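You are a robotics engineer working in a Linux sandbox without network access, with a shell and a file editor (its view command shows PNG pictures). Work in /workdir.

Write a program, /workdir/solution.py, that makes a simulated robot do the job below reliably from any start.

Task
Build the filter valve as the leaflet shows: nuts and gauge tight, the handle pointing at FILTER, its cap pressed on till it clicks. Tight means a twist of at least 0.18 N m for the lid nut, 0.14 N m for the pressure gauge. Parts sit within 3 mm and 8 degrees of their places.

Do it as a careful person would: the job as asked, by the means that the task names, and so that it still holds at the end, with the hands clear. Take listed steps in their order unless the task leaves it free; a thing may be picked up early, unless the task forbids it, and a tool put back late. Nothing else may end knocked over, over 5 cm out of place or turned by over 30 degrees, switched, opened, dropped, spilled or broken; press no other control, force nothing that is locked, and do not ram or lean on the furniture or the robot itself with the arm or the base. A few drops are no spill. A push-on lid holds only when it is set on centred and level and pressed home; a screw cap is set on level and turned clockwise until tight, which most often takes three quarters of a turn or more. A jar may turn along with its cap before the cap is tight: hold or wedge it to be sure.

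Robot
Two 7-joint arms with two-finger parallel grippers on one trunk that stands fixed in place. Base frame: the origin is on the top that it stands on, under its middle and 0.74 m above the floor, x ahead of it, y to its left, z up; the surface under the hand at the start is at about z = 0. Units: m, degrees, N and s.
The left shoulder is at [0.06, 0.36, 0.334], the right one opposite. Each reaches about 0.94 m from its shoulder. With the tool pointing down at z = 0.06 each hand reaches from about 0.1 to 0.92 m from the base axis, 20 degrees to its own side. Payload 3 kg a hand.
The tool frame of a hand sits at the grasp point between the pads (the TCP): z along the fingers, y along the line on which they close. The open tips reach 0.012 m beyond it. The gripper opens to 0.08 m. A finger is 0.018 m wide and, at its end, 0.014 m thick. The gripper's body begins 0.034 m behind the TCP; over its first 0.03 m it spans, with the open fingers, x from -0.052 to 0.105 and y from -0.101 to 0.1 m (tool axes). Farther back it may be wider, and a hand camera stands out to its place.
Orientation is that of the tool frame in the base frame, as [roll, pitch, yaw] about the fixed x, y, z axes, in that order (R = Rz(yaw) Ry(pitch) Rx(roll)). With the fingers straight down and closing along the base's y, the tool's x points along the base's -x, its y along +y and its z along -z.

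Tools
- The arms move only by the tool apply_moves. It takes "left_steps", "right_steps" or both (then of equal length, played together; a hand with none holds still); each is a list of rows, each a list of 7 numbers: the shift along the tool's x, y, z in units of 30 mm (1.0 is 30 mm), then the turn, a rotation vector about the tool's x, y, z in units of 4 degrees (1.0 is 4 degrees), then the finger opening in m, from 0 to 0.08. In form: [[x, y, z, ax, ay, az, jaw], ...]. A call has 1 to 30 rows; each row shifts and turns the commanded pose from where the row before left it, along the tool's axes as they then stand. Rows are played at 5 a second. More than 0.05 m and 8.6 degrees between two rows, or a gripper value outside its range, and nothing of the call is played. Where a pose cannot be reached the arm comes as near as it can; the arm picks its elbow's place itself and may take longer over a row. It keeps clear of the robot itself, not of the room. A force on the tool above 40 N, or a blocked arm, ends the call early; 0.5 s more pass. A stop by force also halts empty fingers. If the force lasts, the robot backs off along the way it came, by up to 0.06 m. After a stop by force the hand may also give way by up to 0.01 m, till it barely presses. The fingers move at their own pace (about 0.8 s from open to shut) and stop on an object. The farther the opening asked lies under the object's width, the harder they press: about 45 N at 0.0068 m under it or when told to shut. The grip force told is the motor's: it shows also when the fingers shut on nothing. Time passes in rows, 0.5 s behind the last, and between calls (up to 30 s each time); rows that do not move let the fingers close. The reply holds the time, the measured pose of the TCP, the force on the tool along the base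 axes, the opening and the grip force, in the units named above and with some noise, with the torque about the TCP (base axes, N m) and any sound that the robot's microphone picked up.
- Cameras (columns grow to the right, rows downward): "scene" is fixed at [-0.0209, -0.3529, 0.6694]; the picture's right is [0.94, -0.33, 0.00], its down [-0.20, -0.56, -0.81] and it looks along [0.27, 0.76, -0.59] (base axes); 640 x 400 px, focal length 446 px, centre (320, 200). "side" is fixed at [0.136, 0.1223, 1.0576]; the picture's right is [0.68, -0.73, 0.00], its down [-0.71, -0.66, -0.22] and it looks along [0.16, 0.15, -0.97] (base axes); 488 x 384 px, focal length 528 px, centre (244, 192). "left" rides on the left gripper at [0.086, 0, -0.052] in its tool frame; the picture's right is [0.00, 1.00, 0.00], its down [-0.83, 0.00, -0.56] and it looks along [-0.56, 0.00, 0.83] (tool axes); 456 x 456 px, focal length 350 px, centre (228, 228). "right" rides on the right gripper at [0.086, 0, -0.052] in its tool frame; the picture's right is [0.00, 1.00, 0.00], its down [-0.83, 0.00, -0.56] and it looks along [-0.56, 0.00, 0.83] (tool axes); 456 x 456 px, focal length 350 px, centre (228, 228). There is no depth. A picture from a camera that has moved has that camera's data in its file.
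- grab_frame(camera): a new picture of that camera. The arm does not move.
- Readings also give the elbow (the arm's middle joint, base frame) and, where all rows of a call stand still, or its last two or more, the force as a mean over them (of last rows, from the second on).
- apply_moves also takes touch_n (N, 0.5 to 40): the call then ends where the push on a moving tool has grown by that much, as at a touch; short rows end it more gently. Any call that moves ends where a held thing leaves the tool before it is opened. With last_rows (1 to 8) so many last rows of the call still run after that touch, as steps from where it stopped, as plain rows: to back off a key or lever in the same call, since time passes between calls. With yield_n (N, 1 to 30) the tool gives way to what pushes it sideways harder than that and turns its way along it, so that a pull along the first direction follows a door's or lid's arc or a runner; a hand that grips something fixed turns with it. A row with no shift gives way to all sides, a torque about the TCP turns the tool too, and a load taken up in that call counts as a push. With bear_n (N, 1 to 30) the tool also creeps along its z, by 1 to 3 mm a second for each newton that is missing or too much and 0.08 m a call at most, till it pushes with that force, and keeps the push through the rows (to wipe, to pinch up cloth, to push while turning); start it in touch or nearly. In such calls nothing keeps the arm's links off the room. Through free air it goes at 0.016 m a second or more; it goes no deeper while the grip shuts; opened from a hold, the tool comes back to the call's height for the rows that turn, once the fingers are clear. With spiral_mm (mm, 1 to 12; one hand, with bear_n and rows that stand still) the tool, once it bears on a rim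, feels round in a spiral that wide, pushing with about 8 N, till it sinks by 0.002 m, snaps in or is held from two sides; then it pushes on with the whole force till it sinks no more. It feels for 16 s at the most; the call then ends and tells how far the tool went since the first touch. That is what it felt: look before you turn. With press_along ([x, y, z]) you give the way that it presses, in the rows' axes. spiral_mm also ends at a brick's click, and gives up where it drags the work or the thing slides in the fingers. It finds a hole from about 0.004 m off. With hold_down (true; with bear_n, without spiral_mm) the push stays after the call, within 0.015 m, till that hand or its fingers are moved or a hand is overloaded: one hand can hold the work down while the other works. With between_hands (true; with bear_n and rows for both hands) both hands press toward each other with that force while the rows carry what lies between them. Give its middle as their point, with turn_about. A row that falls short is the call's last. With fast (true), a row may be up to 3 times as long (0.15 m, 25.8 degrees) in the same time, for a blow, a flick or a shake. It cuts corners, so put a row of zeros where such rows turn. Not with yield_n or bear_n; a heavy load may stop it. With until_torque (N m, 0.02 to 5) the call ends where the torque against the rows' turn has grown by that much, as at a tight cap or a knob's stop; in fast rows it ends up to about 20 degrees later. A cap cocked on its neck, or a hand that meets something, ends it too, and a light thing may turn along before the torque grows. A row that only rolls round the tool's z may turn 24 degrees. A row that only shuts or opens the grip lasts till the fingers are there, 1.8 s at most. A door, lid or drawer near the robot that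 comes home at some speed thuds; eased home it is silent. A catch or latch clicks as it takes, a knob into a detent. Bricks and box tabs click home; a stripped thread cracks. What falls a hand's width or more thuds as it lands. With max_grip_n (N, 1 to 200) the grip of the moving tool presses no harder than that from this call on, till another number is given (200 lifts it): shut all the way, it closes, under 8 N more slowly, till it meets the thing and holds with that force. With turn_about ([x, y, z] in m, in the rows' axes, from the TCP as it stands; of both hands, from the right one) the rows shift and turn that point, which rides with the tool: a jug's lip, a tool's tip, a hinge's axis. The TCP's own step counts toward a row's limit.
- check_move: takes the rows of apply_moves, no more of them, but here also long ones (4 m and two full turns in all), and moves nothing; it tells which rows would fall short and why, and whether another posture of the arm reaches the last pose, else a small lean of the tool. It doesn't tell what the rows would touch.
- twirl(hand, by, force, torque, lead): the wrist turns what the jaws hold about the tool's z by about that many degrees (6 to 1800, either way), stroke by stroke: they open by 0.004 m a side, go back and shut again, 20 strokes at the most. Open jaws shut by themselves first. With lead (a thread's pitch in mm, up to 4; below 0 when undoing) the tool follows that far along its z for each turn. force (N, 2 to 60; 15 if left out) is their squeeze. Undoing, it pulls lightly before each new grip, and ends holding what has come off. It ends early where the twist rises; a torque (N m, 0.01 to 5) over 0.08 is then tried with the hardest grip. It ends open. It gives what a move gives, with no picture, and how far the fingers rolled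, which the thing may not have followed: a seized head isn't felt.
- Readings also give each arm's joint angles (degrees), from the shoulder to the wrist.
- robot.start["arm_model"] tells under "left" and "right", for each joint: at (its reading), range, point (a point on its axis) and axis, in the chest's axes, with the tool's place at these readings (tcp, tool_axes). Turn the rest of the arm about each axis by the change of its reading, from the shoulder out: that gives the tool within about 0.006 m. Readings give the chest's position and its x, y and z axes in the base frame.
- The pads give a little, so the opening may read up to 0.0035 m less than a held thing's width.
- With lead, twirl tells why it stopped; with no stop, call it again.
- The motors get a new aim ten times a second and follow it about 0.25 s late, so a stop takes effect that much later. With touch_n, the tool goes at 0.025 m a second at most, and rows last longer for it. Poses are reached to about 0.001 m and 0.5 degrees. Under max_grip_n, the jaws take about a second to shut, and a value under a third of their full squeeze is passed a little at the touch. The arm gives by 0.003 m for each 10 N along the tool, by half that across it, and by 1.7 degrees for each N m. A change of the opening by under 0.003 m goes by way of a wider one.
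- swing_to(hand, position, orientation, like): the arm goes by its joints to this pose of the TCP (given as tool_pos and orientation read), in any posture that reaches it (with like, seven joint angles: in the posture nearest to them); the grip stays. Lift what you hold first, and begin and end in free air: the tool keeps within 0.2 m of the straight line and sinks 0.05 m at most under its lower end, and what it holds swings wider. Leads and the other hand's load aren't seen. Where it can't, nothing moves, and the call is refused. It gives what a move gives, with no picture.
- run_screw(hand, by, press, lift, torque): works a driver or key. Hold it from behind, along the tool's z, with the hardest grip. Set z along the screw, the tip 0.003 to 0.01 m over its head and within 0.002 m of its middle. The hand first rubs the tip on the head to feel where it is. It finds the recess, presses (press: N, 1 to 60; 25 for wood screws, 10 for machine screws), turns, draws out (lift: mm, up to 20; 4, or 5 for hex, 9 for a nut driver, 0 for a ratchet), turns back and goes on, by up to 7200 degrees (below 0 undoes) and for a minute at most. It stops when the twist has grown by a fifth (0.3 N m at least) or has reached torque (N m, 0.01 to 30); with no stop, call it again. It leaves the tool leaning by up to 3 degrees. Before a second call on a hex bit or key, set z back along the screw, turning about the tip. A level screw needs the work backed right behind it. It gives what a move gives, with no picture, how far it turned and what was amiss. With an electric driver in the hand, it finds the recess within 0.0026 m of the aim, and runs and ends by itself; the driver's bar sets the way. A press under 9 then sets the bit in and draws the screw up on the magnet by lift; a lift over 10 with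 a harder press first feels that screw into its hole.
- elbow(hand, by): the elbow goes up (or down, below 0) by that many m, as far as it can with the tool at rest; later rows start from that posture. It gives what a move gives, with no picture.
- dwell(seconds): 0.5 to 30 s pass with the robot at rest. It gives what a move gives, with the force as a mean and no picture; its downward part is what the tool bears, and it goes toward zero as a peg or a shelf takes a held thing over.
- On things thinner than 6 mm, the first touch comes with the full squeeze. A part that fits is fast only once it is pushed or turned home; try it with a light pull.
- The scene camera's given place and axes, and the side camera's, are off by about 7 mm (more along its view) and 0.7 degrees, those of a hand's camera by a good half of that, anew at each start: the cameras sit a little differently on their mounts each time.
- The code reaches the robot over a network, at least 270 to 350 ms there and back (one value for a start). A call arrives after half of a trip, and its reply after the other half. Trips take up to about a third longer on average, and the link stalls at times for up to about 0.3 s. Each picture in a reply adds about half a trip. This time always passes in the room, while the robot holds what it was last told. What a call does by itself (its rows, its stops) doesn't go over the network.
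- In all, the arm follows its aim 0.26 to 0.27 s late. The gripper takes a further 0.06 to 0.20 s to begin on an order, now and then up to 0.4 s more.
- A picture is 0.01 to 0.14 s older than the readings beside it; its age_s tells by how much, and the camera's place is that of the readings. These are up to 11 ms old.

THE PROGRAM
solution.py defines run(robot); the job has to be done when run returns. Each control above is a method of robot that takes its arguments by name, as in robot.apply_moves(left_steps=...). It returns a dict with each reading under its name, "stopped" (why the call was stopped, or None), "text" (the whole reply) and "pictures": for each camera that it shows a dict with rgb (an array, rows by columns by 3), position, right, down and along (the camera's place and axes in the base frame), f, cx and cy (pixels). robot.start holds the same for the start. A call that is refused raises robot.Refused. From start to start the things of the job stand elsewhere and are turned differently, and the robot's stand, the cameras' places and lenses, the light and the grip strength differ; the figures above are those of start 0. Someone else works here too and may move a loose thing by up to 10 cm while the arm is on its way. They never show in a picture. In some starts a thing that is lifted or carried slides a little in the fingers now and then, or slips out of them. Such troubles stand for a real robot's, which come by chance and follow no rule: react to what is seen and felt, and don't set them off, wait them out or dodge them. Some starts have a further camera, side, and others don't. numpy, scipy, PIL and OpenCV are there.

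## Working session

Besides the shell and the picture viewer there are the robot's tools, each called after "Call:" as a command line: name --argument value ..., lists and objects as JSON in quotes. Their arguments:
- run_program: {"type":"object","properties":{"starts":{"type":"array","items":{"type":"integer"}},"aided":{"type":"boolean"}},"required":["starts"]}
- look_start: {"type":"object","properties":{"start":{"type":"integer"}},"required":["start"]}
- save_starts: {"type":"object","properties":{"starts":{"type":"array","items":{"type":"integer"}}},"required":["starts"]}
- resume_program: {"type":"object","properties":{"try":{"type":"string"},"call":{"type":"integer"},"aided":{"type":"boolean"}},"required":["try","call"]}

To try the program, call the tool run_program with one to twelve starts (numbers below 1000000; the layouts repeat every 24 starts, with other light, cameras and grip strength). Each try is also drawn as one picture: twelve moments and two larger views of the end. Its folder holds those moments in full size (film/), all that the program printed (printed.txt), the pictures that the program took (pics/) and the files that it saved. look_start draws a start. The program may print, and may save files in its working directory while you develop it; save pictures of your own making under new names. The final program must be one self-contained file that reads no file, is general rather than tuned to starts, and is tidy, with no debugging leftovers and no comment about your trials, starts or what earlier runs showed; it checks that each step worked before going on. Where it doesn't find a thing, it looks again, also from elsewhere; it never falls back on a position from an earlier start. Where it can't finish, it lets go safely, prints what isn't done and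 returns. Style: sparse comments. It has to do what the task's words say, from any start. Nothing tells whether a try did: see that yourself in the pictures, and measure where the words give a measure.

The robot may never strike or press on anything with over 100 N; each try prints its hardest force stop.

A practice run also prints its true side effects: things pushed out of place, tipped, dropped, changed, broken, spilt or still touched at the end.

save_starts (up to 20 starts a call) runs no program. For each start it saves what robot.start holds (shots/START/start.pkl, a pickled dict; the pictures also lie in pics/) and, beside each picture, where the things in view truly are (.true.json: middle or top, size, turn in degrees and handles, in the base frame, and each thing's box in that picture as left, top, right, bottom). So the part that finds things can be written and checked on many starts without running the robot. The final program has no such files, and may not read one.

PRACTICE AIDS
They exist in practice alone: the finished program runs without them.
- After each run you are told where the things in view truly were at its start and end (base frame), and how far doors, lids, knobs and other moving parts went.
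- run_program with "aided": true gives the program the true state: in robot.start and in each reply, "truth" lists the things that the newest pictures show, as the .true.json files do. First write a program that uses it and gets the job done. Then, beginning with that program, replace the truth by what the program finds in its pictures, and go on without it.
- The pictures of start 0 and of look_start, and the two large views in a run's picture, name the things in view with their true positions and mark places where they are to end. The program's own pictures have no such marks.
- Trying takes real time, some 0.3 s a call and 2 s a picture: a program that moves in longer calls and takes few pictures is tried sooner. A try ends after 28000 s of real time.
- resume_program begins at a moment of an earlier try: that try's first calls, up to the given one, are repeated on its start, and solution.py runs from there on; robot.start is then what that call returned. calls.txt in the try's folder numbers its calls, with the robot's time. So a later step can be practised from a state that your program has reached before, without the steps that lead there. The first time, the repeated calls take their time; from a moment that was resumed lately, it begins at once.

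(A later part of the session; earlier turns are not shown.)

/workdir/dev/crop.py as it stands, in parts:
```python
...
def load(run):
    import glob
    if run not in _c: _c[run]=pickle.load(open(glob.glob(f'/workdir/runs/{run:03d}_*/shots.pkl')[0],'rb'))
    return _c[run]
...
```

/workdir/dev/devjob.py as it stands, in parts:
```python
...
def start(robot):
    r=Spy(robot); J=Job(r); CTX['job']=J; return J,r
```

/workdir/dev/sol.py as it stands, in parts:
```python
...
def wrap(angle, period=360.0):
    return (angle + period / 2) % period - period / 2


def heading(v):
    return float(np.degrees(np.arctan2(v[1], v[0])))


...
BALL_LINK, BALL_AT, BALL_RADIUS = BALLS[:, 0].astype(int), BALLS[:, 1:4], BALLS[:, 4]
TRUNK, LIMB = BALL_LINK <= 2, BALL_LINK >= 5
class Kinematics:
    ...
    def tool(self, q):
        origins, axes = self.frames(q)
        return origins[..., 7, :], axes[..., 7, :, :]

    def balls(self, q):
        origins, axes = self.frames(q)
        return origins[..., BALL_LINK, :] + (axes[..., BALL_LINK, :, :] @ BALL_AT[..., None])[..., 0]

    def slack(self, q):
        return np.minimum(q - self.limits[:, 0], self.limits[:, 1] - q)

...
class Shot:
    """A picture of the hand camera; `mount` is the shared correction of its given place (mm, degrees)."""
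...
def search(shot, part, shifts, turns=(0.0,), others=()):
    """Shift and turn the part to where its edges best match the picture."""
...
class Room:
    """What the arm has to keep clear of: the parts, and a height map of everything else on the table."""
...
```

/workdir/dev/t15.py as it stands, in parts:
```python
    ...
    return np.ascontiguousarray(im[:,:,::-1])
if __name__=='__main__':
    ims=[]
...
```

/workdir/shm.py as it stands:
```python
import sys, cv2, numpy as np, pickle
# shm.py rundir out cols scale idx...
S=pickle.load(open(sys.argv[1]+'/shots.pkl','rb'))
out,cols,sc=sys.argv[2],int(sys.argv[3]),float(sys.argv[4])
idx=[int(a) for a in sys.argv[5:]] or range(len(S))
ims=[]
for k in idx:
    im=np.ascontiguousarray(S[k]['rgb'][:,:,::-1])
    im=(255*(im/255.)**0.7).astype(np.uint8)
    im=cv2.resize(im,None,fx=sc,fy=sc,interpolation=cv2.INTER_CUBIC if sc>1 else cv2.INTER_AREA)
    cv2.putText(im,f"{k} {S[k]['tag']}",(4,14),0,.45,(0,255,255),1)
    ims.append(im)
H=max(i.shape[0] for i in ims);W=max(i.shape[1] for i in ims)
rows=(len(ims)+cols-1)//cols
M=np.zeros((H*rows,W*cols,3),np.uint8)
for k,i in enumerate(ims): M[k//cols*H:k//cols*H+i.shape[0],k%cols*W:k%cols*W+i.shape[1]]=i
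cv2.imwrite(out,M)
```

```bash
cd /workdir/runs; for s in 5 2; do echo "#### $s"; grep -v '^left_\|^$\|^le' 022_start$s/log.txt | cut -c1-170 | head -120; done
```

```text
#### 5
#0/-1 ===== 0 finding the parts 0
#46/11 calibrated [2.9 -0.295 -1.2 -0.227 0.0163 -0.333] [0.377 0.596 0] -88.9 0.763
#46/11 ===== 1 placing the body 73.3
#46/11 TRUE body [376.5 596.2] -89.0 |
#46/11 ===== 2 gasket 73.3
#53/12 located gasket [0.282 0.383 0] 53.2 0.932 moved [-0.156 0.691] -0.0436 tilt 0
#56/12 gripped 21.9 [21.9] [-0.5 -0.2 0.7]
#58/13 hold gasket [0.101 0.0201 18.5] moved [0.487 0.0939 -0.00101] [-0 -0 -0.4] 0.626
#59/13 refused swing_to it found no way there; nothing moved
#59/13 refused swing_to it found no way there; nothing moved
#66/14 hold gasket [0.588 0.114 18.5] moved [-0.00961 -0.00384 2.35e-05] [-0 -0 -0.3] 0.588
#66/14 body [0.0531 0.126] 0.0491 0.629
#67/14   down 78.0 77.9 [-0 -1.0] [0.5 0.3 -0.7] False
#68/14   down 70.0 70.6 [0.2 0.5] [-0.3 0.2 -0.7] False
#69/14   down 63.0 63.1 [-0.1 0.4] [-0.2 -0.7 0] False
#70/14   down 46.5 46.3 [-0.4 -0.1] [0.3 0.2 0.4] False
#71/14   down 41.0 44.0 [-0.1 -0.2] [-1.1 -0.6 -0.2] True
#75/15 body [-0.314 -0.315] -0.0855 0.595
#75/15 seen gasket at 44.3 for 44.0 -0.194 0.654
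#75/15 TRUE body [376.5 596.2] -89.0 | gasket [0 0] z44-61 y144 t0;
#75/15 ===== 3 rotor 127.4
#82/16 located rotor [0.244 0.146 0] 169.9 0.71 moved [0.713 0.475] -0.621 tilt 0
#85/16 gripped 9.5 [23.1] [-0.2 -0.1 0.2]
#87/17 hold rotor [0.658 0.148 88.3] moved [0.399 0.0957 0.000529] [0 -0 -0.1] 0.647
#89/17 refused swing_to it found no way there; nothing moved
#97/18 hold rotor [1.1 0.244 88.3] moved [-3.6 -0.129 -0.00612] [-0 0 1.8] 0.461
#97/18 body [-0.212 0.155] 0.0468 0.763
#98/18   down 78.0 77.4 [0.4 -0.8] [-0.4 0.4 -1.0] False
#99/18   down 70.0 69.8 [-0.7 0.4] [1.1 0.3 -1.0] False
#100/18   down 63.0 63.3 [0.3 0.4] [0.1 0.1 0.5] False
#101/18   down 51.5 62.8 [0.2 0.3] [0.2 -0.2 -0.8] True
#102/18    >> the left tool went since the first touch [0.0018, 0.0004, -0.0105]
#102/18 felt 52.0 clock: 176.0
#104/18   down 46.0 52.0 [0.8 -0.1] [0.7 0.3 0.9] True
#105/18    >> the left tool went since the first touch [-0.0027, -0.0013, -0.0008]
#105/18 felt 50.7 clock: 196.3
l
#105/18 TROUBLE stack rotor the rotor did not go into its place
#111/19 hold rotor [-2.6 0.115 88.3] moved [3.5 0.0815 0.00595] [0 -0 -0.5] 0.586
#111/19 body [-0.232 1.6] -0.546 0.46
#112/19   down 78.0 77.7 [0.2 -0.2] [-0.6 -0.1 -1.0] False
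#113/19   down 70.0 69.7 [0.4 0.4] [0 0.1 -1.4] False
#114/19   down 63.0 67.6 [0.4 0.4] [0.7 -0.1 -0.1] True
#115/19    >> the left tool went since the first touch [0.002, -0.0012, -0.0046]
#115/19 felt 62.9 clock: 229.1
l
#117/19   down 51.5 62.8 [-1.3 -1.1] [-2.0 0.3 0.1] True
#118/19    >> the left tool went since the first touch [0.0003, 0.002, -0.0102]
#118/19 felt 52.3 clock: 237.1
#120/19   down 46.0 52.3 [0.1 0.1] [0.2 0.7 -0.3] True
#121/19    >> the left tool went since the first touch [0.0018, -0.0017, -0.0026]
#121/19 felt 49.2 clock: 256.9
#123/19   down 46.0 49.0 [-0.3 -0.8] [1.2 2.2 1.7] True
#127/20 body [-0.164 -0.242] 0.0607 0.353
#127/20 seen rotor at 50.5 for 49.0 1.4 0.483
#127/20 TRUE body [382.4 597.4] -100.0 | gasket [0 -0] z44-61 y144 t0; rotor [0 -0] z49-150 y-167 t0;
#127/20 ===== 4 lower seat 265.1
#134/21 located seat [0.148 0.586 0] 0 0.877 moved [-1.4 0.419] 0 tilt 0
#137/21 gripped 33.5 [22.6] [0.2 0.6 0]
#139/22 hold seat [-0.441 -0.0157 13.0] moved [0.264 0.0608 0.000212] [0 0 0] 0.527
#141/22 refused swing_to it found no way there; nothing moved
#148/23 hold seat [-0.441 -0.0157 13.0] moved [0.165 0.0455 0.000159] [-0 0 0] 0.696
#148/23 body [0.383 -0.165] -0.134 0.384
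#149/23   down 156.5 156.6 [0.2 0] [-0.2 -0.6 1.0] False
#150/23   down 148.5 148.6 [-0 0] [0 -0.1 0.6] False
#151/23   down 141.5 141.1 [0.1 0.2] [0.2 -0.5 0.2] False
#152/23   down 108.0 108.2 [0.6 -0.2] [0.3 0 0.6] False
#156/24 body [0.222 -0.173] 1.9 0.507
#156/24 seen seat at 73.3 for 73.0 0 0.721
#156/24 TRUE body [382.4 597.4] -100.0 | gasket [0 -0] z44-61 y144 t0; rotor [0 1.0] z49-150 y-167 t0; seat [0 1.0] z73-81 y-73 t0;
#156/24 ===== 5 spring 314.4
#160/24 refused swing_to it found no way there; nothing moved
#161/24 refused swing_to it found no way there; nothing moved
#162/24 refused swing_to it found no way there; nothing moved
#163/24 refused swing_to it found no way there; nothing moved
#168/24 refused swing_to it found no way there; nothing moved
#169/24 refused swing_to it found no way there; nothing moved
#170/24 refused swing_to it found no way there; nothing moved
#171/24 refused swing_to it found no way there; nothing moved
#171/24 refused swing_to it found no way there; nothing moved
#172/24 refused swing_to it found no way there; nothing moved
#172/24 refused swing_to it found no way there; nothing moved
#174/24    >> left hand would fall short row 1 (row 1: the arm would meet the robot's body; short by 0.037 m and 0.0 degrees; no clear posture reaches 
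#182/24    >> left hand would fall short row 1 (row 1: the arm would meet the robot's body; short by 0.035 m and 0.0 degrees; no clear posture reaches 
#182/24 refused swing_to it found no way there; nothing moved
#182/24 refused swing_to it found no way there; nothing moved
#183/24 refused swing_to it found no way there; nothing moved
#184/24 refused swing_to it found no way there; nothing moved
#184/24 refused swing_to it found no way there; nothing moved
#184/24 refused swing_to it found no way there; nothing moved
#184/24 refused swing_to it found no way there; nothing moved
#184/24 refused swing_to it found no way there; nothing moved
#186/24    >> left hand would fall short row 1 (row 1: the arm would meet the robot's body; short by 0.027 m and 0.0 degrees; no clear posture reaches 
#195/24    >> left hand would fall short row 1 (row 1: the arm would meet the robot's body; short by 0.035 m and 0.0 degrees; no clear posture reaches 
#195/24 refused swing_to it found no way there; nothing moved
#195/24 refused swing_to it found no way there; nothing moved
#196/24 refused swing_to it found no way there; nothing moved
#196/24 refused swing_to it found no way there; nothing moved
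#196/24 refused swing_to it found no way there; nothing moved
#201/24 refused swing_to it found no way there; nothing moved
#202/24 refused swing_to it found no way there; nothing moved
#203/24 refused swing_to it found no way there; nothing moved
#204/24 refused swing_to it found no way there; nothing moved
#204/24 TROUBLE stack spring no way for the arm to get there
#207/24 refused swing_to it found no way there; nothing moved
#207/24 refused swing_to it found no way there; nothing moved
#208/24 refused swing_to it found no way there; nothing moved
#209/24 refused swing_to it found no way there; nothing moved
#210/24 refused swing_to it found no way there; nothing moved
#210/24 refused swing_to it found no way there; nothing moved
#210/24 refused swing_to it found no way there; nothing moved
#210/24 refused swing_to it found no way there; nothing moved
#210/24 refused swing_to it found no way there; nothing moved
#210/24 refused swing_to it found no way there; nothing moved
#210/24 refused swing_to it found no way there; nothing moved
#210/24 refused swing_to it found no way there; nothing moved
#212/24    >> left hand would fall short row 1 (row 1: the arm would meet the robot's body; short by 0.035 m and 0.0 degrees; no clear posture reaches 
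#214/24    >> left hand would fall short row 1 (row 1: the arm would meet the robot's body; short by 0.037 m and 0.0 degrees; no clear posture reaches 
#216/24    >> left hand would fall short row 1 (row 1: the arm would meet the robot's body; short by 0.027 m and 0.0 degrees; no clear posture reaches 
#218/24    >> left hand would fall short row 1 (row 1: the arm would meet the robot's body; short by 0.031 m and 0.0 degrees; no clear posture reaches 
#### 2
#0/-1 ===== 0 finding the parts 0
#49/11 calibrated [-1.6 -0.901 -0.0223 -0.589 -0.233 -0.225] [0.366 0.276 0] -87.1 0.813
#49/11 ===== 1 placing the body 73.8
#49/11 TRUE body [365.5 275.5] -87.0 |
#49/11 ===== 2 gasket 73.8
#54/12 located gasket [0.269 0.086 0] 14.8 0.124 moved [-6.2 -8.7] 12.7 tilt 0
#58/13 looked for gasket [([0.256, 0.031], np.float64(0.98))]
#58/13 TROUBLE stack gasket the gasket had been moved
#66/14 located gasket [0.256 0.0318 0] 69.5 0.891 moved [0.535 0.531] -0.114 tilt 0
#69/14 gripped 21.8 [22.8] [0.3 -0.3 0.1]
#71/15 hold gasket [0.294 0.0401 18.5] moved [-0.0654 0.273 -0.000954] [0 -0 -0.6] 0.62
#73/15 refused swing_to it found no way there; nothing moved
#74/15 refused swing_to it found no way there; nothing moved
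#75/15 refused swing_to it found no way there; nothing moved
#76/15 refused swing_to it found no way there; nothing moved
#76/15 refused swing_to it found no way there; nothing moved
#76/15 refused swing_to it found no way there; nothing moved
#76/15 refused swing_to it found no way there; nothing moved
#76/15 refused swing_to it found no way there; nothing moved
#76/15 refused swing_to it found no way there; nothing moved
#76/15 refused swing_to it found no way there; nothing moved
#76/15 refused swing_to it found no way there; nothing moved
#76/15 refused swing_to it found no way there; nothing moved
#81/16 hold gasket [0.228 0.313 18.5] moved [0.0873 -0.0284 9.9e-05] [-0 0 3.3] 0.672
#81/16 body [-0.218 0.0906] -0.119 0.687
#82/16   down 78.0 78.0 [0.2 0.3] [0.2 -1.0 0] False
#83/16   down 70.0 69.4 [0.6 -0.5] [0.3 -0.1 0.7] False
#84/16   down 63.0 62.7 [0 -0.1] [-0.5 -0.4 -0.2] False
#85/16   down 46.5 46.2 [-0.6 -0.1] [1.0 -0.1 -0.6] False
#86/16   down 41.0 44.0 [0 0.5] [-0.4 -0.5 -0.5] True
#90/17 body [-0.085 0.203] 0.085 0.642
#90/17 seen gasket at 44.3 for 44.0 -0.0099 0.672
#90/17 TRUE body [365.5 276.5] -87.0 | gasket [1.0 0] z44-61 y144 t0;
#90/17 ===== 3 rotor 148.4
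#95/18 located rotor [0.246 -0.128 0] -164.7 0.807 moved [-0.243 -0.36] 53.1 tilt 0
#95/18 TROUBLE stack rotor the rotor had been turned
#102/19 located rotor [0.246 -0.128 0] -40.0 0.77 moved [0.373 0.242] -55.4 tilt 0
#102/19 TROUBLE stack rotor the rotor had been turned
#109/20 located rotor [0.246 -0.128 0] -39.3 0.774 moved [-0.428 -0.0621] 0.741 tilt 0
#112/20 gripped 9.9 [24.0] [0.7 -0.4 0.1]
#114/21 hold rotor [-0.225 0.297 88.2] moved [0.252 0.119 2.35e-05] [-0 0 0.2] 0.763
#120/22 hold rotor [0.0264 0.416 88.2] moved [0.255 -0.0551 0.000638] [-0 0 0.1] 0.651
#120/22 body [0.381 -0.0364] -0.0417 0.822
#121/22   down 78.0 78.0 [-0.2 -0] [0.3 -0.2 -0.6] False
#122/22   down 70.0 69.8 [-0.7 0.3] [0.2 0.2 -1.7] False
#123/22   down 63.0 62.9 [0.6 0.4] [-0.1 0 -1.3] False
#124/22   down 51.5 51.7 [-0.4 -0.4] [-0.1 0.3 -0.3] False
#125/22   down 46.0 49.0 [0.3 -0.1] [-0.4 0.7 -0.4] True
#129/23 body [0.109 -0.0867] 0.0601 0.761
#129/23 seen rotor at 49.5 for 49.0 -1 0.665
#129/23 TRUE body [365.5 276.5] -87.0 | gasket [1.0 0] z44-61 y144 t0; rotor [-0 1.0] z49-150 y0 t0;
#129/23 ===== 4 lower seat 207.1
#135/24 located seat [0.523 0.288 0] 0 0.822 moved [-0.0915 0.633] 0 tilt 10.0
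#138/24 gripped 33.6 [21.9] [-0.3 0.2 -0.7]
#140/25 hold seat [-0.519 -0.00774 14.5] moved [0.632 0.296 0.111] [0 0 0] 0.828
#147/25 put down 0.4
#153/26 located seat [0.432 0.651 0] 19.8 0.855 moved [-0.0765 -0.282] 0 tilt 0
#156/26 gripped 34.1 [22.6] [0.2 -0.2 -0.4]
#158/27 hold seat [0.0119 0.00785 14.0] moved [-0.82 0.303 -0.00196] [0 0 0] 0.393
#164/28 hold seat [0.0119 0.00785 14.0] moved [-1.1 -0.148 -0.00168] [0 0 0] 0.422
#164/28 body [-0.114 -0.084] 0.0106 0.703
#165/28   down 156.5 156.3 [-0 -0.1] [-0.1 -1.1 -0.3] False
#166/28   down 148.5 148.9 [0.1 0.1] [-0.5 0.2 -0.2] False
#167/28   down 141.5 141.2 [-0.1 0.4] [0.8 0 0] False
#168/28   down 108.0 107.8 [0.2 0.1] [0.3 0.9 0] False
#172/29 body [-0.0129 0.0849] 0.0533 0.717
#172/29 seen seat at 72.6 for 73.0 0 0.605
#172/29 TRUE body [365.5 276.5] -87.0 | gasket [1.0 0] z44-61 y144 t0; rotor [-0 1.0] z49-150 y0 t0; seat [-0 1.0] z73-81 y-18 t0;
#172/29 ===== 5 spring 283.9
#179/30 located spring [0.0636 0.123 0] -88.5 0.646 moved [1.5 0.402] 151.3 tilt 0
#182/30 gripped 29.6 [22.5] [-0.2 -0.2 0.9]
#184/31 hold spring [0.126 -0.0175 14.8] moved [1.5 -0.505 -0.000881] [0 0 -2.2] 0.556
#186/31 refused swing_to it found no way there; nothing moved
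#188/31    >> heard thud
#189/31 TROUBLE stack spring the arm was stopped on its way
#195/32 looked for spring [([0.535, -0.084], np.float64(0.46))]
#200/33 located spring [0.529 -0.0792 0] 90.5 0.236 moved [-5.3 5.0] -59.7 tilt 0
#204/34 looked for spring []
#207/35 looked for spring [([0.536, -0.075], np.float64(0.28))]
#207/35 TROUBLE stack spring the spring had been moved
#214/36 located spring [0.544 -0.0835 0] 60.6 0.209 moved [7.7 -8.7] 120.5 tilt 0
#217/37 looked for spring []
#220/38 looked for spring [([0.539, -0.076], np.float64(0.25))]
#220/38 TROUBLE stack spring the spring had been moved
#228/39 located spring [0.545 -0.0866 0] -150.0 0.305 moved [6.4 -10.7] 29.9 tilt 0
#232/40 looked for spring []
#235/41 looked for spring []
#238/42 looked for spring []
#242/43 looked for spring []
#245/44 looked for spring []
#248/45 looked for spring [([0.245, 0.254], np.float64(0.46))]
#248/45 TROUBLE stack spring the spring had been moved
#255/45 refused swing_to it found no way there; nothing moved
#256/45 refused swing_to it found no way there; nothing moved
#257/45 refused swing_to it found no way there; nothing moved
#258/45 refused swing_to it found no way there; nothing moved
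#258/45 refused swing_to it found no way there; nothing moved
#258/45 refused swing_to it found no way there; nothing moved
#262/45 refused swing_to it found no way there; nothing moved
#263/45 refused swing_to it found no way there; nothing moved
#264/45 refused swing_to it found no way there; nothing moved
#265/45 refused swing_to it found no way there; nothing moved
#266/45 refused swing_to it found no way there; nothing moved
#266/45 refused swing_to it found no way there; nothing moved
#266/45 refused swing_to it found no way there; nothing moved
#271/45 refused swing_to it found no way there; nothing moved
#272/45 refused swing_to it found no way there; nothing moved
#273/45 refused swing_to it found no way there; nothing moved
#274/45 refused swing_to it found no way there; nothing moved
#275/45 refused swing_to it found no way there; nothing moved
#275/45 TROUBLE stack spring no way for the arm to get there
#279/45 refused swing_to it found no way there; nothing moved
#280/45 refused swing_to it found no way there; nothing moved
#285/45 refused swing_to it found no way there; nothing moved
#286/45 refused swing_to it found no way there; nothing moved
#287/45 refused swing_to it found no way there; nothing moved
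#288/45 refused swing_to it found no way there; nothing moved
#288/45 refused swing_to it found no way there; nothing moved
#289/45 refused swing_to it found no way there; nothing moved
#293/45 refused swing_to it found no way there; nothing moved
```

```bash
cd /workdir/dev; cat > th.py <<'E'
import sys,glob,pickle,numpy as np
from sol import *
KIND={'filter valve body':'body','spider gasket':'gasket','valve rotor':'rotor','spring seat':'seat','valve spring':'spring','valve lid':'lid','thrust collar':'collar','valve handle':'handle','lid nut':'nut','stem cap':'cap','pressure gauge':'gauge'}
np.set_printoptions(precision=1,suppress=True,linewidth=200)
for d in sorted(glob.glob('/workdir/runs/'+sys.argv[1])):
    S=pickle.load(open(d+'/shots.pkl','rb')); print(d)
    for i,s in enumerate(S):
        if not s['held'] or not s['truth']: continue
        sh=Shot(s,s['mount'],s['gap']); p,R=sh.tool
        T=[t for t in s['truth'] if KIND.get(t['name'])==s['held']]
        if not T: print(i,s['held'],'unseen'); continue
        t=min(T,key=lambda t:np.linalg.norm(t['centre']-p))
        print(i,s['tag'],s['held'],R.T@(t['centre']-p)*1000,'yaw',round(wrap(t['yaw']-heading(R[:,0])),1),'tilt',t['tilt'],'foot',round(1000*(p[2]-t['foot_top_z'][0]),1))
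E
python th.py '022*'; python - <<'E'
import pickle
S=pickle.load(open('/workdir/runs/022_start14/shots.pkl','rb'))
print(S[15]['truth'][:3])
E
```

```text
/workdir/runs/022_start14
14 62 pick gasket [-0.5  0.4 10.5] yaw -99.1 tilt 0 foot 18.5
15 72 bring gasket [-0.3 -0.4 10. ] yaw -101.9 tilt 0 foot 19.0
16 84 bring gasket [ 0.4 -0.4  8.8] yaw -107.9 tilt 0 foot 17.8
23 137 pick rotor [ 0.3  0.2 37.7] yaw -90.5 tilt 0 foot 87.7
24 147 bring rotor [ 3.2  0.2 38.8] yaw -89.9 tilt 5 foot 92.8
27 169 pick seat [-0.5  0.1  9.3] yaw -123.0 tilt 0 foot 13.3
28 176 bring seat [-0.4  0.4  9.6] yaw -114.0 tilt 0 foot 13.6
31 196 pick spring [1.2 0.3 5.7] yaw 97.8 tilt 0 foot 14.7
32 205 bring spring [0.7 0.2 6.1] yaw 97.9 tilt 0 foot 15.1
/workdir/runs/022_start2
15 71 pick gasket [-0.4  0.1 10.4] yaw -163.9 tilt 0 foot 18.4
16 81 bring gasket [0.7 0.4 9.8] yaw -166.5 tilt 0 foot 18.8
21 114 pick rotor [-0.2  0.4 38.2] yaw -89.6 tilt 0 foot 88.2
22 120 bring rotor [ 0.3  0.6 38.5] yaw -90.1 tilt 0 foot 88.5
25 140 pick seat [ 0.9  0.2 11. ] yaw 169.1 tilt 0 foot 14.7
27 158 pick seat [ 0.9 -0.2  8.8] yaw 159.0 tilt 0 foot 12.8
28 164 bring seat [ 0.1 -0.2  9. ] yaw 145.2 tilt 0 foot 13.0
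31 184 pick spring [ 0.3 -0.1  5.1] yaw -91.8 tilt 0 foot 15.1
/workdir/runs/022_start5
13 58 pick gasket [ 0.7  0.3 10.2] yaw -15.9 tilt 0 foot 18.2
14 66 bring gasket [ 0.6 -0.6  9.5] yaw -15.3 tilt 0 foot 18.5
17 87 pick rotor [ 0.9  0.3 37.8] yaw -90.8 tilt 0 foot 88.8
18 97 bring rotor [-0.8 -0.2 40.7] yaw -90.6 tilt 4 foot 93.7
19 111 bring rotor [ 0.8 -0.6 40.1] yaw -89.9 tilt 0 foot 90.1
22 139 pick seat [-0.4 -0.9  8.7] yaw 27.0 tilt 0 foot 12.7
23 148 bring seat [0.2 0.4 8.9] yaw 26.9 tilt 0 foot 12.9
/workdir/runs/022_start8
14 62 pick gasket [-0.4 -0.4 10.2] yaw -9.2 tilt 0 foot 18.2
15 72 bring gasket [ 0.5  0.5 10.2] yaw -9.0 tilt 0 foot 19.2
16 84 bring gasket [0.9 0.4 8.9] yaw -1.1 tilt 0 foot 17.9
18 109 pick gasket [ 1.6 -0.4 10.1] yaw 6.0 tilt 0 foot 19.1
19 116 bring gasket [ 1.3  0.3 10.7] yaw 6.5 tilt 0 foot 18.7
20 131 bring gasket [ 1.7 -0.   8.7] yaw -0.4 tilt 0 foot 17.7
22 162 pick gasket [ 0.1 -0.1  9.8] yaw -2.2 tilt 0 foot 18.8
23 169 bring gasket [ 0.8 -0.1  9.9] yaw -2.0 tilt 0 foot 17.9
24 173 view gasket [-0.3 -0.2 10. ] yaw -2.7 tilt 34 foot 46.5
25 177 bring gasket [ 0.5  0.6 10.2] yaw -2.4 tilt 0 foot 19.2
[{'name': 'filter valve body', 'centre': [0.371, 0.62, 0.041], 'size': [0.188, 0.207, 0.082], 'yaw': -90.0, 'tilt': 0, 'foot_top_z': [0.0, 0.082]}, {'name': 'spider gasket', 'centre': [0.38, 0.619, 0.113], 'size': [0.107, 0.107, 0.017], 'yaw': -21.0, 'tilt': 0, 'foot_top_z': [0.104, 0.121]}, {'name': 'valve rotor', 'centre': [0.255, 0.183, 0.05], 'size': [0.103, 0.101, 0.101], 'yaw': 174.0, 'tilt': 0, 'foot_top_z': [0.0, 0.101]}]
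```

```bash
cd /workdir; python shm.py runs/022_start14 pics/a.png 4 1 14 15 18 19 23 24 31 32
```

```text
(no output)
```

View /workdir/pics/a.png

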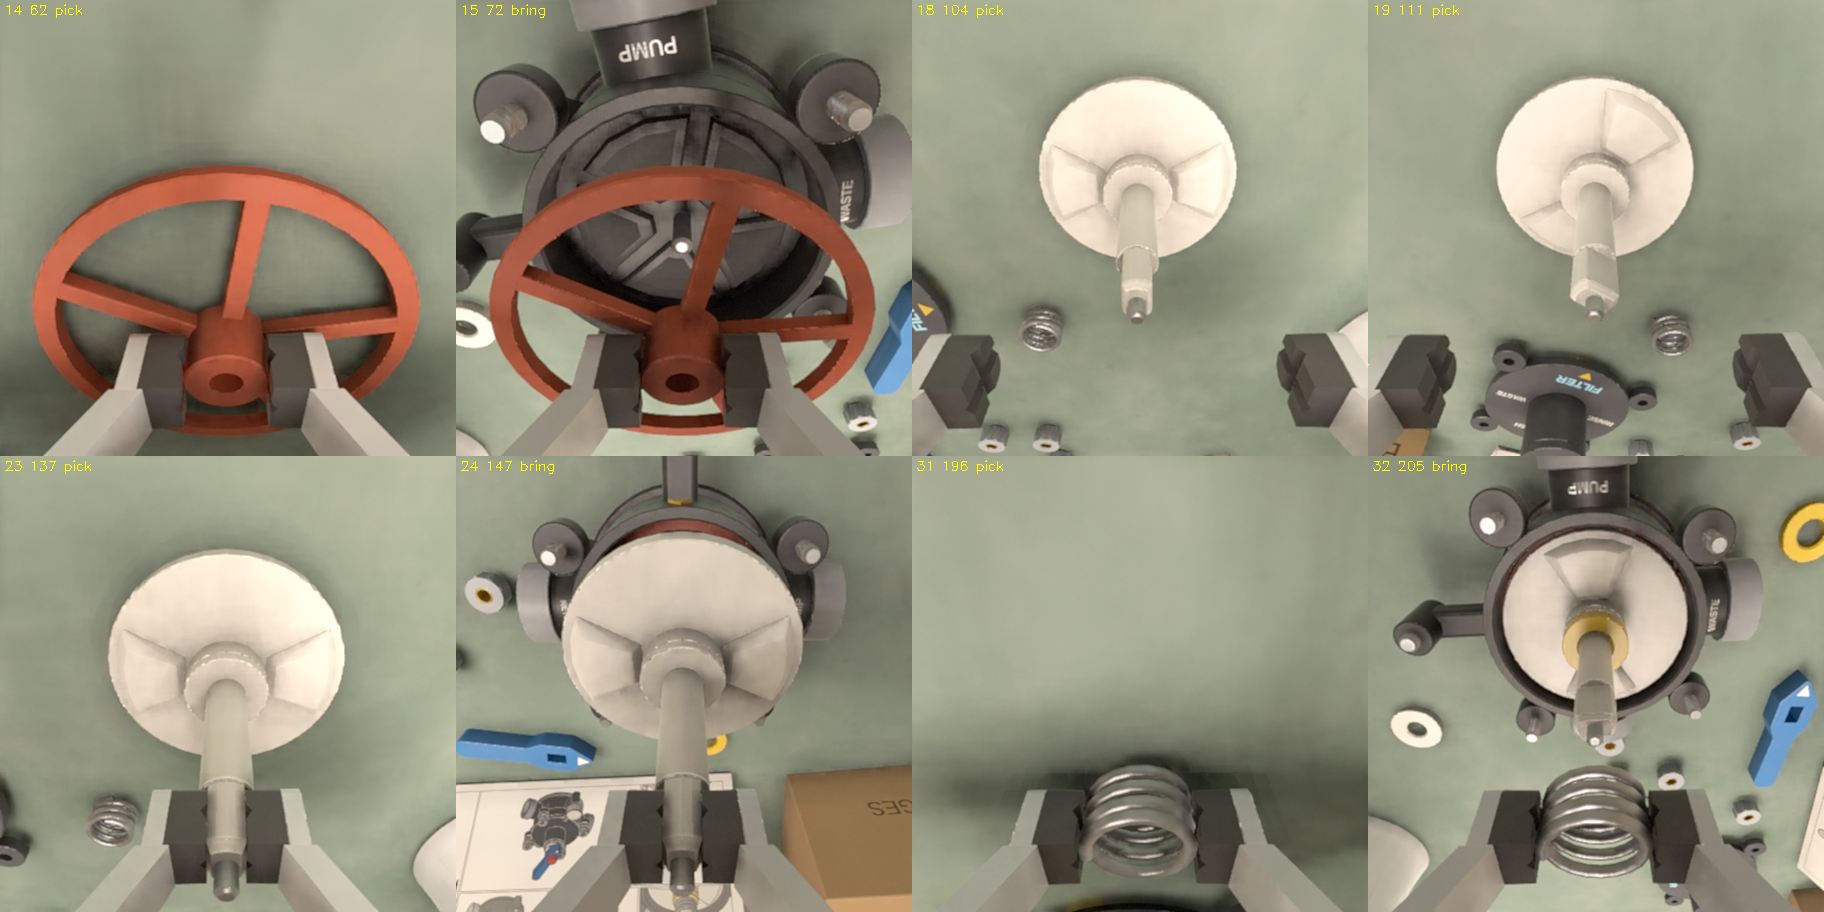

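```bash
cd /workdir/runs; grep -n '^18[2-9] \|^19[0-2] ' 022_start2/spy.txt | cut -c1-520; grep -n REFUSED 022_start14/spy.txt | cut -c1-400; grep '^6[2-9] \|^7[0-1] ' 022_start14/spy.txt | cut -c1-420
```

```text
194:182 apply_moves 1.6s {'left_steps': 2, 'max_grip_n': 25} {'stopped': None, 'clock': 302.1, 'left_tool_pos': [0.0629, 0.123, 0.0149], 'left_orientation': [179.8, 0.0, 59.8], 'left_ft_force': [-0.2, -0.2, 0.9], 'left_mean force': [0.1, 0.06, 0.0], 'left_moment': [0.01, 0.01, -0.02], 'left_finger_gap': 0.0296, 'left_gripper_force': 22.5, 'left_joint angles': [77.0, 19.6, -5.2, 159.3, -122.6, -2.0, 74.5]}
195:183 apply_moves 1.7s {'left_steps': 2} {'stopped': None, 'clock': 303.3, 'left_tool_pos': [0.0632, 0.1229, 0.019], 'left_orientation': [179.8, 0.0, 59.8], 'left_ft_force': [-0.7, 0.4, 0.0], 'left_moment': [-0.01, 0.0, 0.02], 'left_finger_gap': 0.0296, 'left_gripper_force': 23.0, 'left_joint angles': [79.7, 18.6, -8.1, 160.0, -120.7, -2.9, 72.6]}
196:184 grab_frame 0.9s {'camera': 'left'} {'stopped': None}
197:185 apply_moves 3.2s {'left_steps': 10} {'stopped': None, 'clock': 306.6, 'left_tool_pos': [0.0631, 0.1233, 0.0758], 'left_orientation': [179.9, 0.0, 59.8], 'left_ft_force': [0.0, 0.3, -0.8], 'left_moment': [0.01, 0.0, -0.02], 'left_finger_gap': 0.0296, 'left_gripper_force': 22.7, 'left_joint angles': [140.2, 16.8, -64.6, 159.7, -129.5, -19.7, 87.6]}
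198:186 swing_to 2.4s {'hand': 'left'} {'stopped': None, 'clock': 308.6, 'left_tool_pos': [0.1101, 0.1141, 0.1285], 'left_orientation': [-172.5, 13.5, 74.0], 'left_ft_force': [0.2, -0.4, -0.4], 'left_moment': [0.03, -0.02, -0.02], 'left_finger_gap': 0.0296, 'left_gripper_force': 23.0, 'left_joint angles': [131.8, -0.7, -78.6, 160.4, -139.3, -22.7, 88.0]}
200:187 swing_to 2.0s {'hand': 'left'} {'stopped': None, 'clock': 310.4, 'left_tool_pos': [0.2004, 0.0307, 0.1457], 'left_orientation': [-176.6, 25.5, 107.2], 'left_ft_force': [0.5, 0.2, -0.3], 'left_moment': [-0.01, -0.04, -0.01], 'left_finger_gap': 0.0296, 'left_gripper_force': 23.3, 'left_joint angles': [132.2, -13.3, -87.2, 158.9, -117.2, -2.5, 86.7]}
201:188 swing_to 2.2s {'hand': 'left'} {'stopped': None, 'clock': 312.0, 'left_tool_pos': [0.3235, 0.0266, 0.1931], 'left_orientation': [-173.3, 29.3, 145.1], 'left_ft_force': [0.5, 0.4, 0.3], 'left_moment': [0.0, -0.03, 0.0], 'left_finger_gap': 0.029, 'left_gripper_force': 0.0, 'left_joint angles': [116.0, -29.9, -78.0, 157.3, -96.3, 21.1, 86.0], 'heard': 'thud'}
202:189 swing_to 1.1s {'hand': 'left'} {'stopped': 'stopped (left hand): the held thing left the tool; the commanded pose is now the measured one', 'clock': 313.2, 'left_tool_pos': [0.325, 0.0273, 0.1942], 'left_orientation': [-173.4, 29.4, 146.2], 'left_ft_force': [0.3, 0.1, -0.3], 'left_moment': [-0.03, -0.02, 0.01], 'left_finger_gap': 0.0011, 'left_gripper_force': 0.1, 'left_joint angles': [115.7, -30.3, -77.4, 157.3, -96.1, 22.0, 86.8], 'stopped (left hand)': 'the held thing left the tool; the commanded pose is
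203:190 apply_moves 1.0s {'left_steps': 3} {'stopped': None, 'clock': 314.6, 'left_tool_pos': [0.325, 0.0274, 0.194], 'left_orientation': [-173.4, 29.3, 146.1], 'left_ft_force': [0.3, 0.2, 0.5], 'left_mean force': [-0.13, 0.14, 0.1], 'left_moment': [0.02, -0.03, 0.01], 'left_finger_gap': 0.0011, 'left_gripper_force': 0.2, 'left_joint angles': [115.7, -30.3, -77.5, 157.3, -96.0, 22.0, 86.7]}
204:191 apply_moves 1.0s {'left_steps': 2, 'max_grip_n': 200} {'stopped': None, 'clock': 316.1, 'left_tool_pos': [0.3251, 0.0274, 0.194], 'left_orientation': [-173.4, 29.3, 146.1], 'left_ft_force': [0.3, 0.7, -0.6], 'left_mean force': [0.27, 0.1, 0.06], 'left_moment': [0.01, -0.02, -0.02], 'left_finger_gap': 0.0128, 'left_gripper_force': 0.1, 'left_joint angles': [115.7, -30.2, -77.5, 157.3, -96.0, 22.0, 86.7]}
205:192 apply_moves 1.2s {'left_steps': 2, 'max_grip_n': 200} {'stopped': None, 'clock': 317.9, 'left_tool_pos': [0.325, 0.0274, 0.194], 'left_orientation': [-173.4, 29.3, 146.1], 'left_ft_force': [0.0, -0.2, -0.2], 'left_mean force': [-0.07, 0.06, 0.1], 'left_moment': [0.01, 0.0, 0.04], 'left_finger_gap': 0.0798, 'left_gripper_force': 0.2, 'left_joint angles': [115.7, -30.2, -77.5, 157.3, -96.1, 22.0, 86.7]}
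65:REFUSED swing_to it found no way there; nothing moved {'hand': 'left', 'position': [0.5432295724357724, 0.40707806363208715, 0.2300687689684821], 'like': [9.666213142318451, -2.4830582888693016, -28.775885880044406, 146.68702064474422, -91.16200394457914, -6.653413654902632, -145.37775652719498], 'orientation': [-152.56585483094807, -24.51864469748948, -45.27520031363082]}
141:REFUSED swing_to it found no way there; nothing moved {'hand': 'left', 'position': [0.5742704946573285, 0.07350064014072244, 0.3123901711542281], 'like': [-19.965413476224306, 0.7975157914908646, 56.04177683139004, 130.8052498175108, 94.69409424757421, 4.417459479975868, -26.85074706165804], 'orientation': [-132.01410412900412, 13.162932935342061, -144.04777201151666]}
200:REFUSED swing_to it found no way there; nothing moved {'hand': 'left', 'position': [0.4999698298180447, 0.4155312157388642, 0.13061268491383096], 'like': [-24.017479377494656, 7.230965016929659, 26.405663295952323, 147.93176097372114, 97.77736942638984, 0.9705889397050882, -140.9939066730978], 'orientation': [164.75535020275393, 21.37046295853388, 132.1985329993598]}
62 grab_frame 1.2s {'camera': 'left'} {'stopped': None}
63 apply_moves 3.1s {'left_steps': 10} {'stopped': None, 'clock': 116.5, 'left_tool_pos': [0.283, 0.4298, 0.0787], 'left_orientation': [180.0, 0.0, -75.0], 'left_ft_force': [0.0, -0.2, 0.4], 'left_moment': [0.01, 0.03, 0.02], 'left_finger_gap': 0.0217, 'left_gripper_force': 24.1, 'left_joint angles': [21.6, 12.5, -49.1, 156.9, -146.9, -17.5, -133.8]}
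64 swing_to 2.7s {'hand': 'left'} {'stopped': None, 'clock': 118.2, 'left_tool_pos': [0.4389, 0.2939, 0.2006], 'left_orientation': [-158.3, -11.7, -104.6], 'left_ft_force': [0.6, -1.8, -0.4], 'left_moment': [0.13, 0.03, 0.0], 'left_finger_gap': 0.0214, 'left_gripper_force': 23.0, 'left_joint angles': [25.8, 0.4, -34.2, 143.2, -135.5, -27.3, -149.2]}
65 swing_to 2.5s {'hand': 'left'} {'stopped': None, 'clock': 120.3, 'left_tool_pos': [0.5038, 0.3323, 0.2175], 'left_orientation': [-152.1, -18.1, -76.2], 'left_ft_force': [0.3, -1.0, 0.7], 'left_moment': [0.03, 0.06, -0.03], 'left_finger_gap': 0.0214, 'left_gripper_force': 23.1, 'left_joint angles': [22.3, -1.1, -36.0, 144.5, -115.1, -17.0, -145.5]}
66 swing_to 2.7s {'hand': 'left'} {'stopped': None, 'clock': 121.9, 'left_tool_pos': [0.5427, 0.4071, 0.2302], 'left_orientation': [-152.3, -24.6, -45.4], 'left_ft_force': [-0.2, 0.2, 0.6], 'left_moment': [0.01, -0.04, 0.0], 'left_finger_gap': 0.0214, 'left_gripper_force': 22.9, 'left_joint angles': [18.5, -2.6, -37.5, 145.7, -96.0, -6.3, -140.7]}
67 swing_to 3.9s {'hand': 'left'} {'stopped': None, 'clock': 124.2, 'left_tool_pos': [0.5015, 0.5734, 0.2211], 'left_orientation': [-168.8, -24.1, 22.9], 'left_ft_force': [0.3, 0.3, -1.0], 'left_moment': [-0.02, 0.01, 0.0], 'left_finger_gap': 0.0214, 'left_gripper_force': 23.4, 'left_joint angles': [-6.2, -5.4, -23.2, 149.9, -47.5, 14.2, -140.1]}
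68 swing_to 3.7s {'hand': 'left'} {'stopped': None, 'clock': 126.3, 'left_tool_pos': [0.3801, 0.6195, 0.1829], 'left_orientation': [179.9, 0.1, 80.9], 'left_ft_force': [0.1, 0.9, -0.4], 'left_moment': [0.01, 0.02, -0.02], 'left_finger_gap': 0.0214, 'left_gripper_force': 22.7, 'left_joint angles': [-22.6, -8.4, -17.0, 153.2, -4.1, 34.9, -135.2]}
69 swing_to 1.8s {'hand': 'left'} {'stopped': None, 'clock': 127.7, 'left_tool_pos': [0.3803, 0.6194, 0.1225], 'left_orientation': [179.9, 0.0, 80.8], 'left_ft_force': [0.4, -0.1, -0.1], 'left_moment': [0.03, 0.02, -0.01], 'left_finger_gap': 0.0214, 'left_gripper_force': 23.4, 'left_joint angles': [-21.3, 2.0, -17.4, 154.2, 1.6, 23.9, -139.4]}
70 check_move 0.4s {'left_steps': 1} {'stopped': None, 'every row is in reach': ''}
71 apply_moves 1.0s {'left_steps': 1} {'stopped': None, 'clock': 129.2, 'left_tool_pos': [0.3803, 0.6194, 0.1227], 'left_orientation': [179.9, 0.0, 80.8], 'left_ft_force': [0.2, 0.0, -0.6], 'left_mean force': [0.07, -0.37, -0.63], 'left_moment': [-0.03, -0.01, 0.02], 'left_finger_gap': 0.0214, 'left_gripper_force': 22.7, 'left_joint angles': [-21.3, 2.0, -17.4, 154.2, 1.6, 23.9, -139.4]}
```

```bash
cd /workdir/dev; cat > tr.py <<'E'
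import sys,glob,pickle,numpy as np,re
from sol import *
np.set_printoptions(precision=0,suppress=True,linewidth=200)
st=pickle.load(open('/workdir/shots/0/start.pkl','rb'))
kin=Kinematics(st,'left')
def info(q):
    b=kin.balls(q); d=np.linalg.norm(b[:,None]-b[None],axis=-1)-BALL_RADIUS[:,None]-BALL_RADIUS
    d[~LIMB]=9; d[:,~TRUNK]=9; i,j=np.unravel_index(d.argmin(),d.shape)
    m=Room.MAST; dm=np.hypot(b[:,None,0]-m[:,0],b[:,None,1]-m[:,1])-m[:,2]-BALL_RADIUS[:,None]; dm[b[:,None,2]-BALL_RADIUS[:,None]>m[:,4]]=9
    return 'own %3.0f (%d:%d,%d) mast %3.0f slack %3.0f(j%d)'%(d.min()*1000,i,BALL_LINK[i],j,dm.min()*1000,kin.slack(q).min(),kin.slack(q).argmin()+1)
if __name__=='__main__':
  for d in sorted(glob.glob('/workdir/runs/'+sys.argv[1])):
    lo,hi=int(sys.argv[2]),int(sys.argv[3]); n=0
    for l in open(d+'/spy.txt'):
        if l.startswith('REFUSED'):
            if lo<=n<=hi:
                k=eval(l[l.index('{'):]); q=np.array(k['like']); print('   refused',q,np.array(k['position'])*1000,info(q))
        elif l[0].isdigit():
            n=int(l.split()[0]); m=re.search(r"joint angles': (\[.*?\])",l)
            if lo<=n<=hi and m:
                q=np.array(eval(m.group(1))); print(n,l.split()[1][:6],q,kin.tool(q)[0]*1000,info(q))
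            elif lo<=n<=hi and 'fall short' in l: print(n,l[l.index('fall short'):][:260])
E
python tr.py 022_start2 72 79; python tr.py 022_start5 157 176; python -c "
from tr import *; print(kin.limits)"
```

```text
72 apply_ [ 56.   7.   2. 159.  -0.  14. -31.] [257.  31.  79.] own 104 (16:5,9) mast 129 slack  15(j4)
73 swing_ [ 67. -22. -39. 162. -36.  34.  -1.] [380. 163. 196.] own  97 (16:5,9) mast 241 slack  12(j4)
   refused [ 83. -53. -86. 164. -75.  56.  33.] [366. 276. 122.] own  81 (16:5,8) mast 241 slack  10(j4)
74 swing_ [ 74. -35. -61. 163. -53.  43.  15.] [390. 234. 184.] own  88 (16:5,8) mast 241 slack  11(j4)
   refused [ 83. -53. -86. 164. -75.  56.  33.] [366. 276. 122.] own  81 (16:5,8) mast 241 slack  10(j4)
75 swing_ [ 78. -42. -73. 164. -63.  47.  23.] [383. 261. 158.] own  84 (16:5,8) mast 241 slack  10(j4)
   refused [ 83. -53. -86. 164. -75.  56.  33.] [366. 276. 122.] own  81 (16:5,8) mast 241 slack  10(j4)
76 swing_ [ 81. -45. -79. 164. -67.  50.  28.] [375. 269. 142.] own  82 (16:5,8) mast 241 slack  10(j4)
   refused [ 83. -53. -86. 164. -75.  56.  33.] [366. 276. 122.] own  81 (16:5,8) mast 241 slack  10(j4)
   refused [ 83. -51. -83. 164. -73.  54.  31.] [371. 273. 132.] own  82 (16:5,8) mast 241 slack  10(j4)
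   refused [ 83. -53. -86. 164. -75.  56. -39.] [366. 276. 122.] own  81 (16:5,8) mast 241 slack  10(j4)
   refused [ 82. -49. -83. 164. -71.  53.  -6.] [371. 273. 133.] own  82 (16:5,8) mast 241 slack  10(j4)
   refused [  83.  -53.  -86.  164.  -75.   56. -111.] [366. 276. 122.] own  81 (16:5,8) mast 241 slack  10(j4)
   refused [ 82. -49. -83. 164. -71.  53. -42.] [371. 274. 133.] own  82 (16:5,8) mast 241 slack  10(j4)
   refused [  83.  -53.  -86.  164.  -75.   56. -183.] [366. 276. 122.] own  81 (16:5,8) mast 241 slack  10(j4)
   refused [ 82. -49. -83. 164. -71.  53. -78.] [371. 274. 133.] own  82 (16:5,8) mast 241 slack  10(j4)
   refused [ 81. -41. -83. 165. -67.  45. 101.] [366. 276. 122.] own  79 (16:5,8) mast 241 slack   9(j4)
77 swing_ [ 47. -27. -38. 168. -32.  34.  40.] [385. 272. 184.] own  82 (16:5,9) mast 229 slack   6(j4)
78 swing_ [ 18. -12.  -3. 171.  -2.  20.  57.] [367. 276. 123.] own  73 (16:5,9) mast 216 slack   3(j4)
157 swing_ [-25. -10.  -0. 139. -11.  48. -40.] [486. 576. 283.] own 149 (16:5,9) mast 234 slack  35(j4)
158 swing_ [-19. -12. -13. 145. -52.  24. -24.] [503. 629. 305.] own 137 (16:5,9) mast 229 slack  29(j4)
159 swing_ [-13. -14. -26. 150. -92.  -0.  -8.] [491. 573. 290.] own 125 (16:5,9) mast 225 slack  24(j4)
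160 swing_ [  -9.  -15.  -36.  155. -131.  -24.    7.] [387. 479. 239.] own 113 (16:5,9) mast 223 slack   9(j6)
   refused [  13.    9.  -31.  166. -157.  -17.  -11.] [196. 365.  74.] own  39 (25:7,1) mast 216 slack   7(j5)
161 swing_ [  -3.   -3.  -29.  161. -143.  -21.   -3.] [309. 399. 133.] own  99 (16:5,9) mast 220 slack  12(j6)
   refused [  13.    9.  -31.  166. -157.  -17.  -11.] [196. 365.  74.] own  39 (25:7,1) mast 216 slack   7(j5)
162 swing_ [   0.    3.  -25.  164. -151.  -18.   -6.] [254. 375.  97.] own  70 (27:7,1) mast 219 slack  10(j4)
   refused [  13.    9.  -31.  166. -157.  -17.  -11.] [196. 365.  74.] own  39 (25:7,1) mast 216 slack   7(j5)
163 swing_ [   3.    6.  -23.  164. -156.  -18.   -5.] [225. 369.  85.] own  55 (27:7,1) mast 218 slack   8(j5)
   refused [  13.    9.  -31.  166. -157.  -17.  -11.] [196. 365.  74.] own  39 (25:7,1) mast 216 slack   7(j5)
164 swing_ [   1.    2.  -14.  161. -102.  -17.   -4.] [389. 289. 127.] own  99 (16:5,9) mast 218 slack  13(j4)
165 swing_ [  4.  -1.  -9. 158. -47. -17.  -3.] [530. 292. 212.] own 107 (16:5,9) mast 217 slack  16(j4)
166 swing_ [  0.  -5.   4. 155.   8. -16.  -2.] [587. 348. 281.] own 114 (16:5,9) mast 219 slack  18(j6)
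167 swing_ [ -0.  -8.  12. 152.  63. -15.  -1.] [560. 384. 294.] own 120 (16:5,9) mast 219 slack  18(j6)
168 swing_ [  4. -12.  17. 149. 117. -15.   2.] [490. 336. 264.] own 127 (16:5,9) mast 218 slack  18(j6)
   refused [-10.   9.  27. 166. 158. -17.   9.] [196. 354.  74.] own  39 (25:7,1) mast 223 slack   6(j5)
169 swing_ [  7.  -1.  12. 158. 138. -16.   5.] [357. 359. 132.] own 107 (16:5,9) mast 217 slack  16(j4)
   refused [-10.   9.  27. 166. 158. -17.   9.] [196. 354.  74.] own  39 (25:7,1) mast 223 slack   6(j5)
170 swing_ [  6.   4.  12. 161. 151. -16.   3.] [277. 360.  93.] own  87 (33:7,1) mast 217 slack  13(j5)
   refused [-10.   9.  27. 166. 158. -17.   9.] [196. 354.  74.] own  39 (25:7,1) mast 223 slack   6(j5)
171 swing_ [ -8.   6.  26. 164. 153. -17.   9.] [238. 357.  81.] own  63 (33:7,1) mast 222 slack  10(j4)
   refused [-10.   9.  27. 166. 158. -17.   9.] [196. 354.  74.] own  39 (25:7,1) mast 223 slack   6(j5)
   refused [-26.  10.  40. 166. 157. -18.  21.] [197. 357.  74.] own  38 (25:7,1) mast 236 slack   7(j5)
172 swing_ [-10.   8.  25. 164. 158. -17.  11.] [217. 359.  77.] own  55 (25:7,1) mast 223 slack   6(j5)
   refused [-26.  10.  40. 166. 157. -18.  21.] [197. 357.  74.] own  38 (25:7,1) mast 236 slack   7(j5)
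   refused [-22.   9.  36. 165. 156. -17.  18.] [207. 358.  75.] own  46 (25:7,1) mast 232 slack   8(j5)
173 swing_ [ -5.  19.  25. 158. 156. -27.  14.] [206. 348.  72.] own  59 (25:7,1) mast 221 slack   6(j6)
174 fall short': "row 1 (row 1: the arm would meet the robot's body; short by 0.037 m and 0.0 degrees; no clear posture reaches the last pose from here; it does with the tool turned by [-3.0, 14.0, 4.0] degrees about the base axes)"}

175 swing_ [ -6.   4.  25. 158. 150. -29.  11.] [271. 372. 123.] own  88 (34:7,4) mast 221 slack   4(j6)
176 swing_ [ -1.  -0.  25. 158.  92. -26.  10.] [450. 376. 188.] own  85 (18:5,5) mast 219 slack   7(j6)
[[-164.  164.]
 [ -99.   99.]
 [-164.  164.]
 [   6.  174.]
 [-164.  164.]
 [ -33.  179.]
 [-209.  119.]]
```

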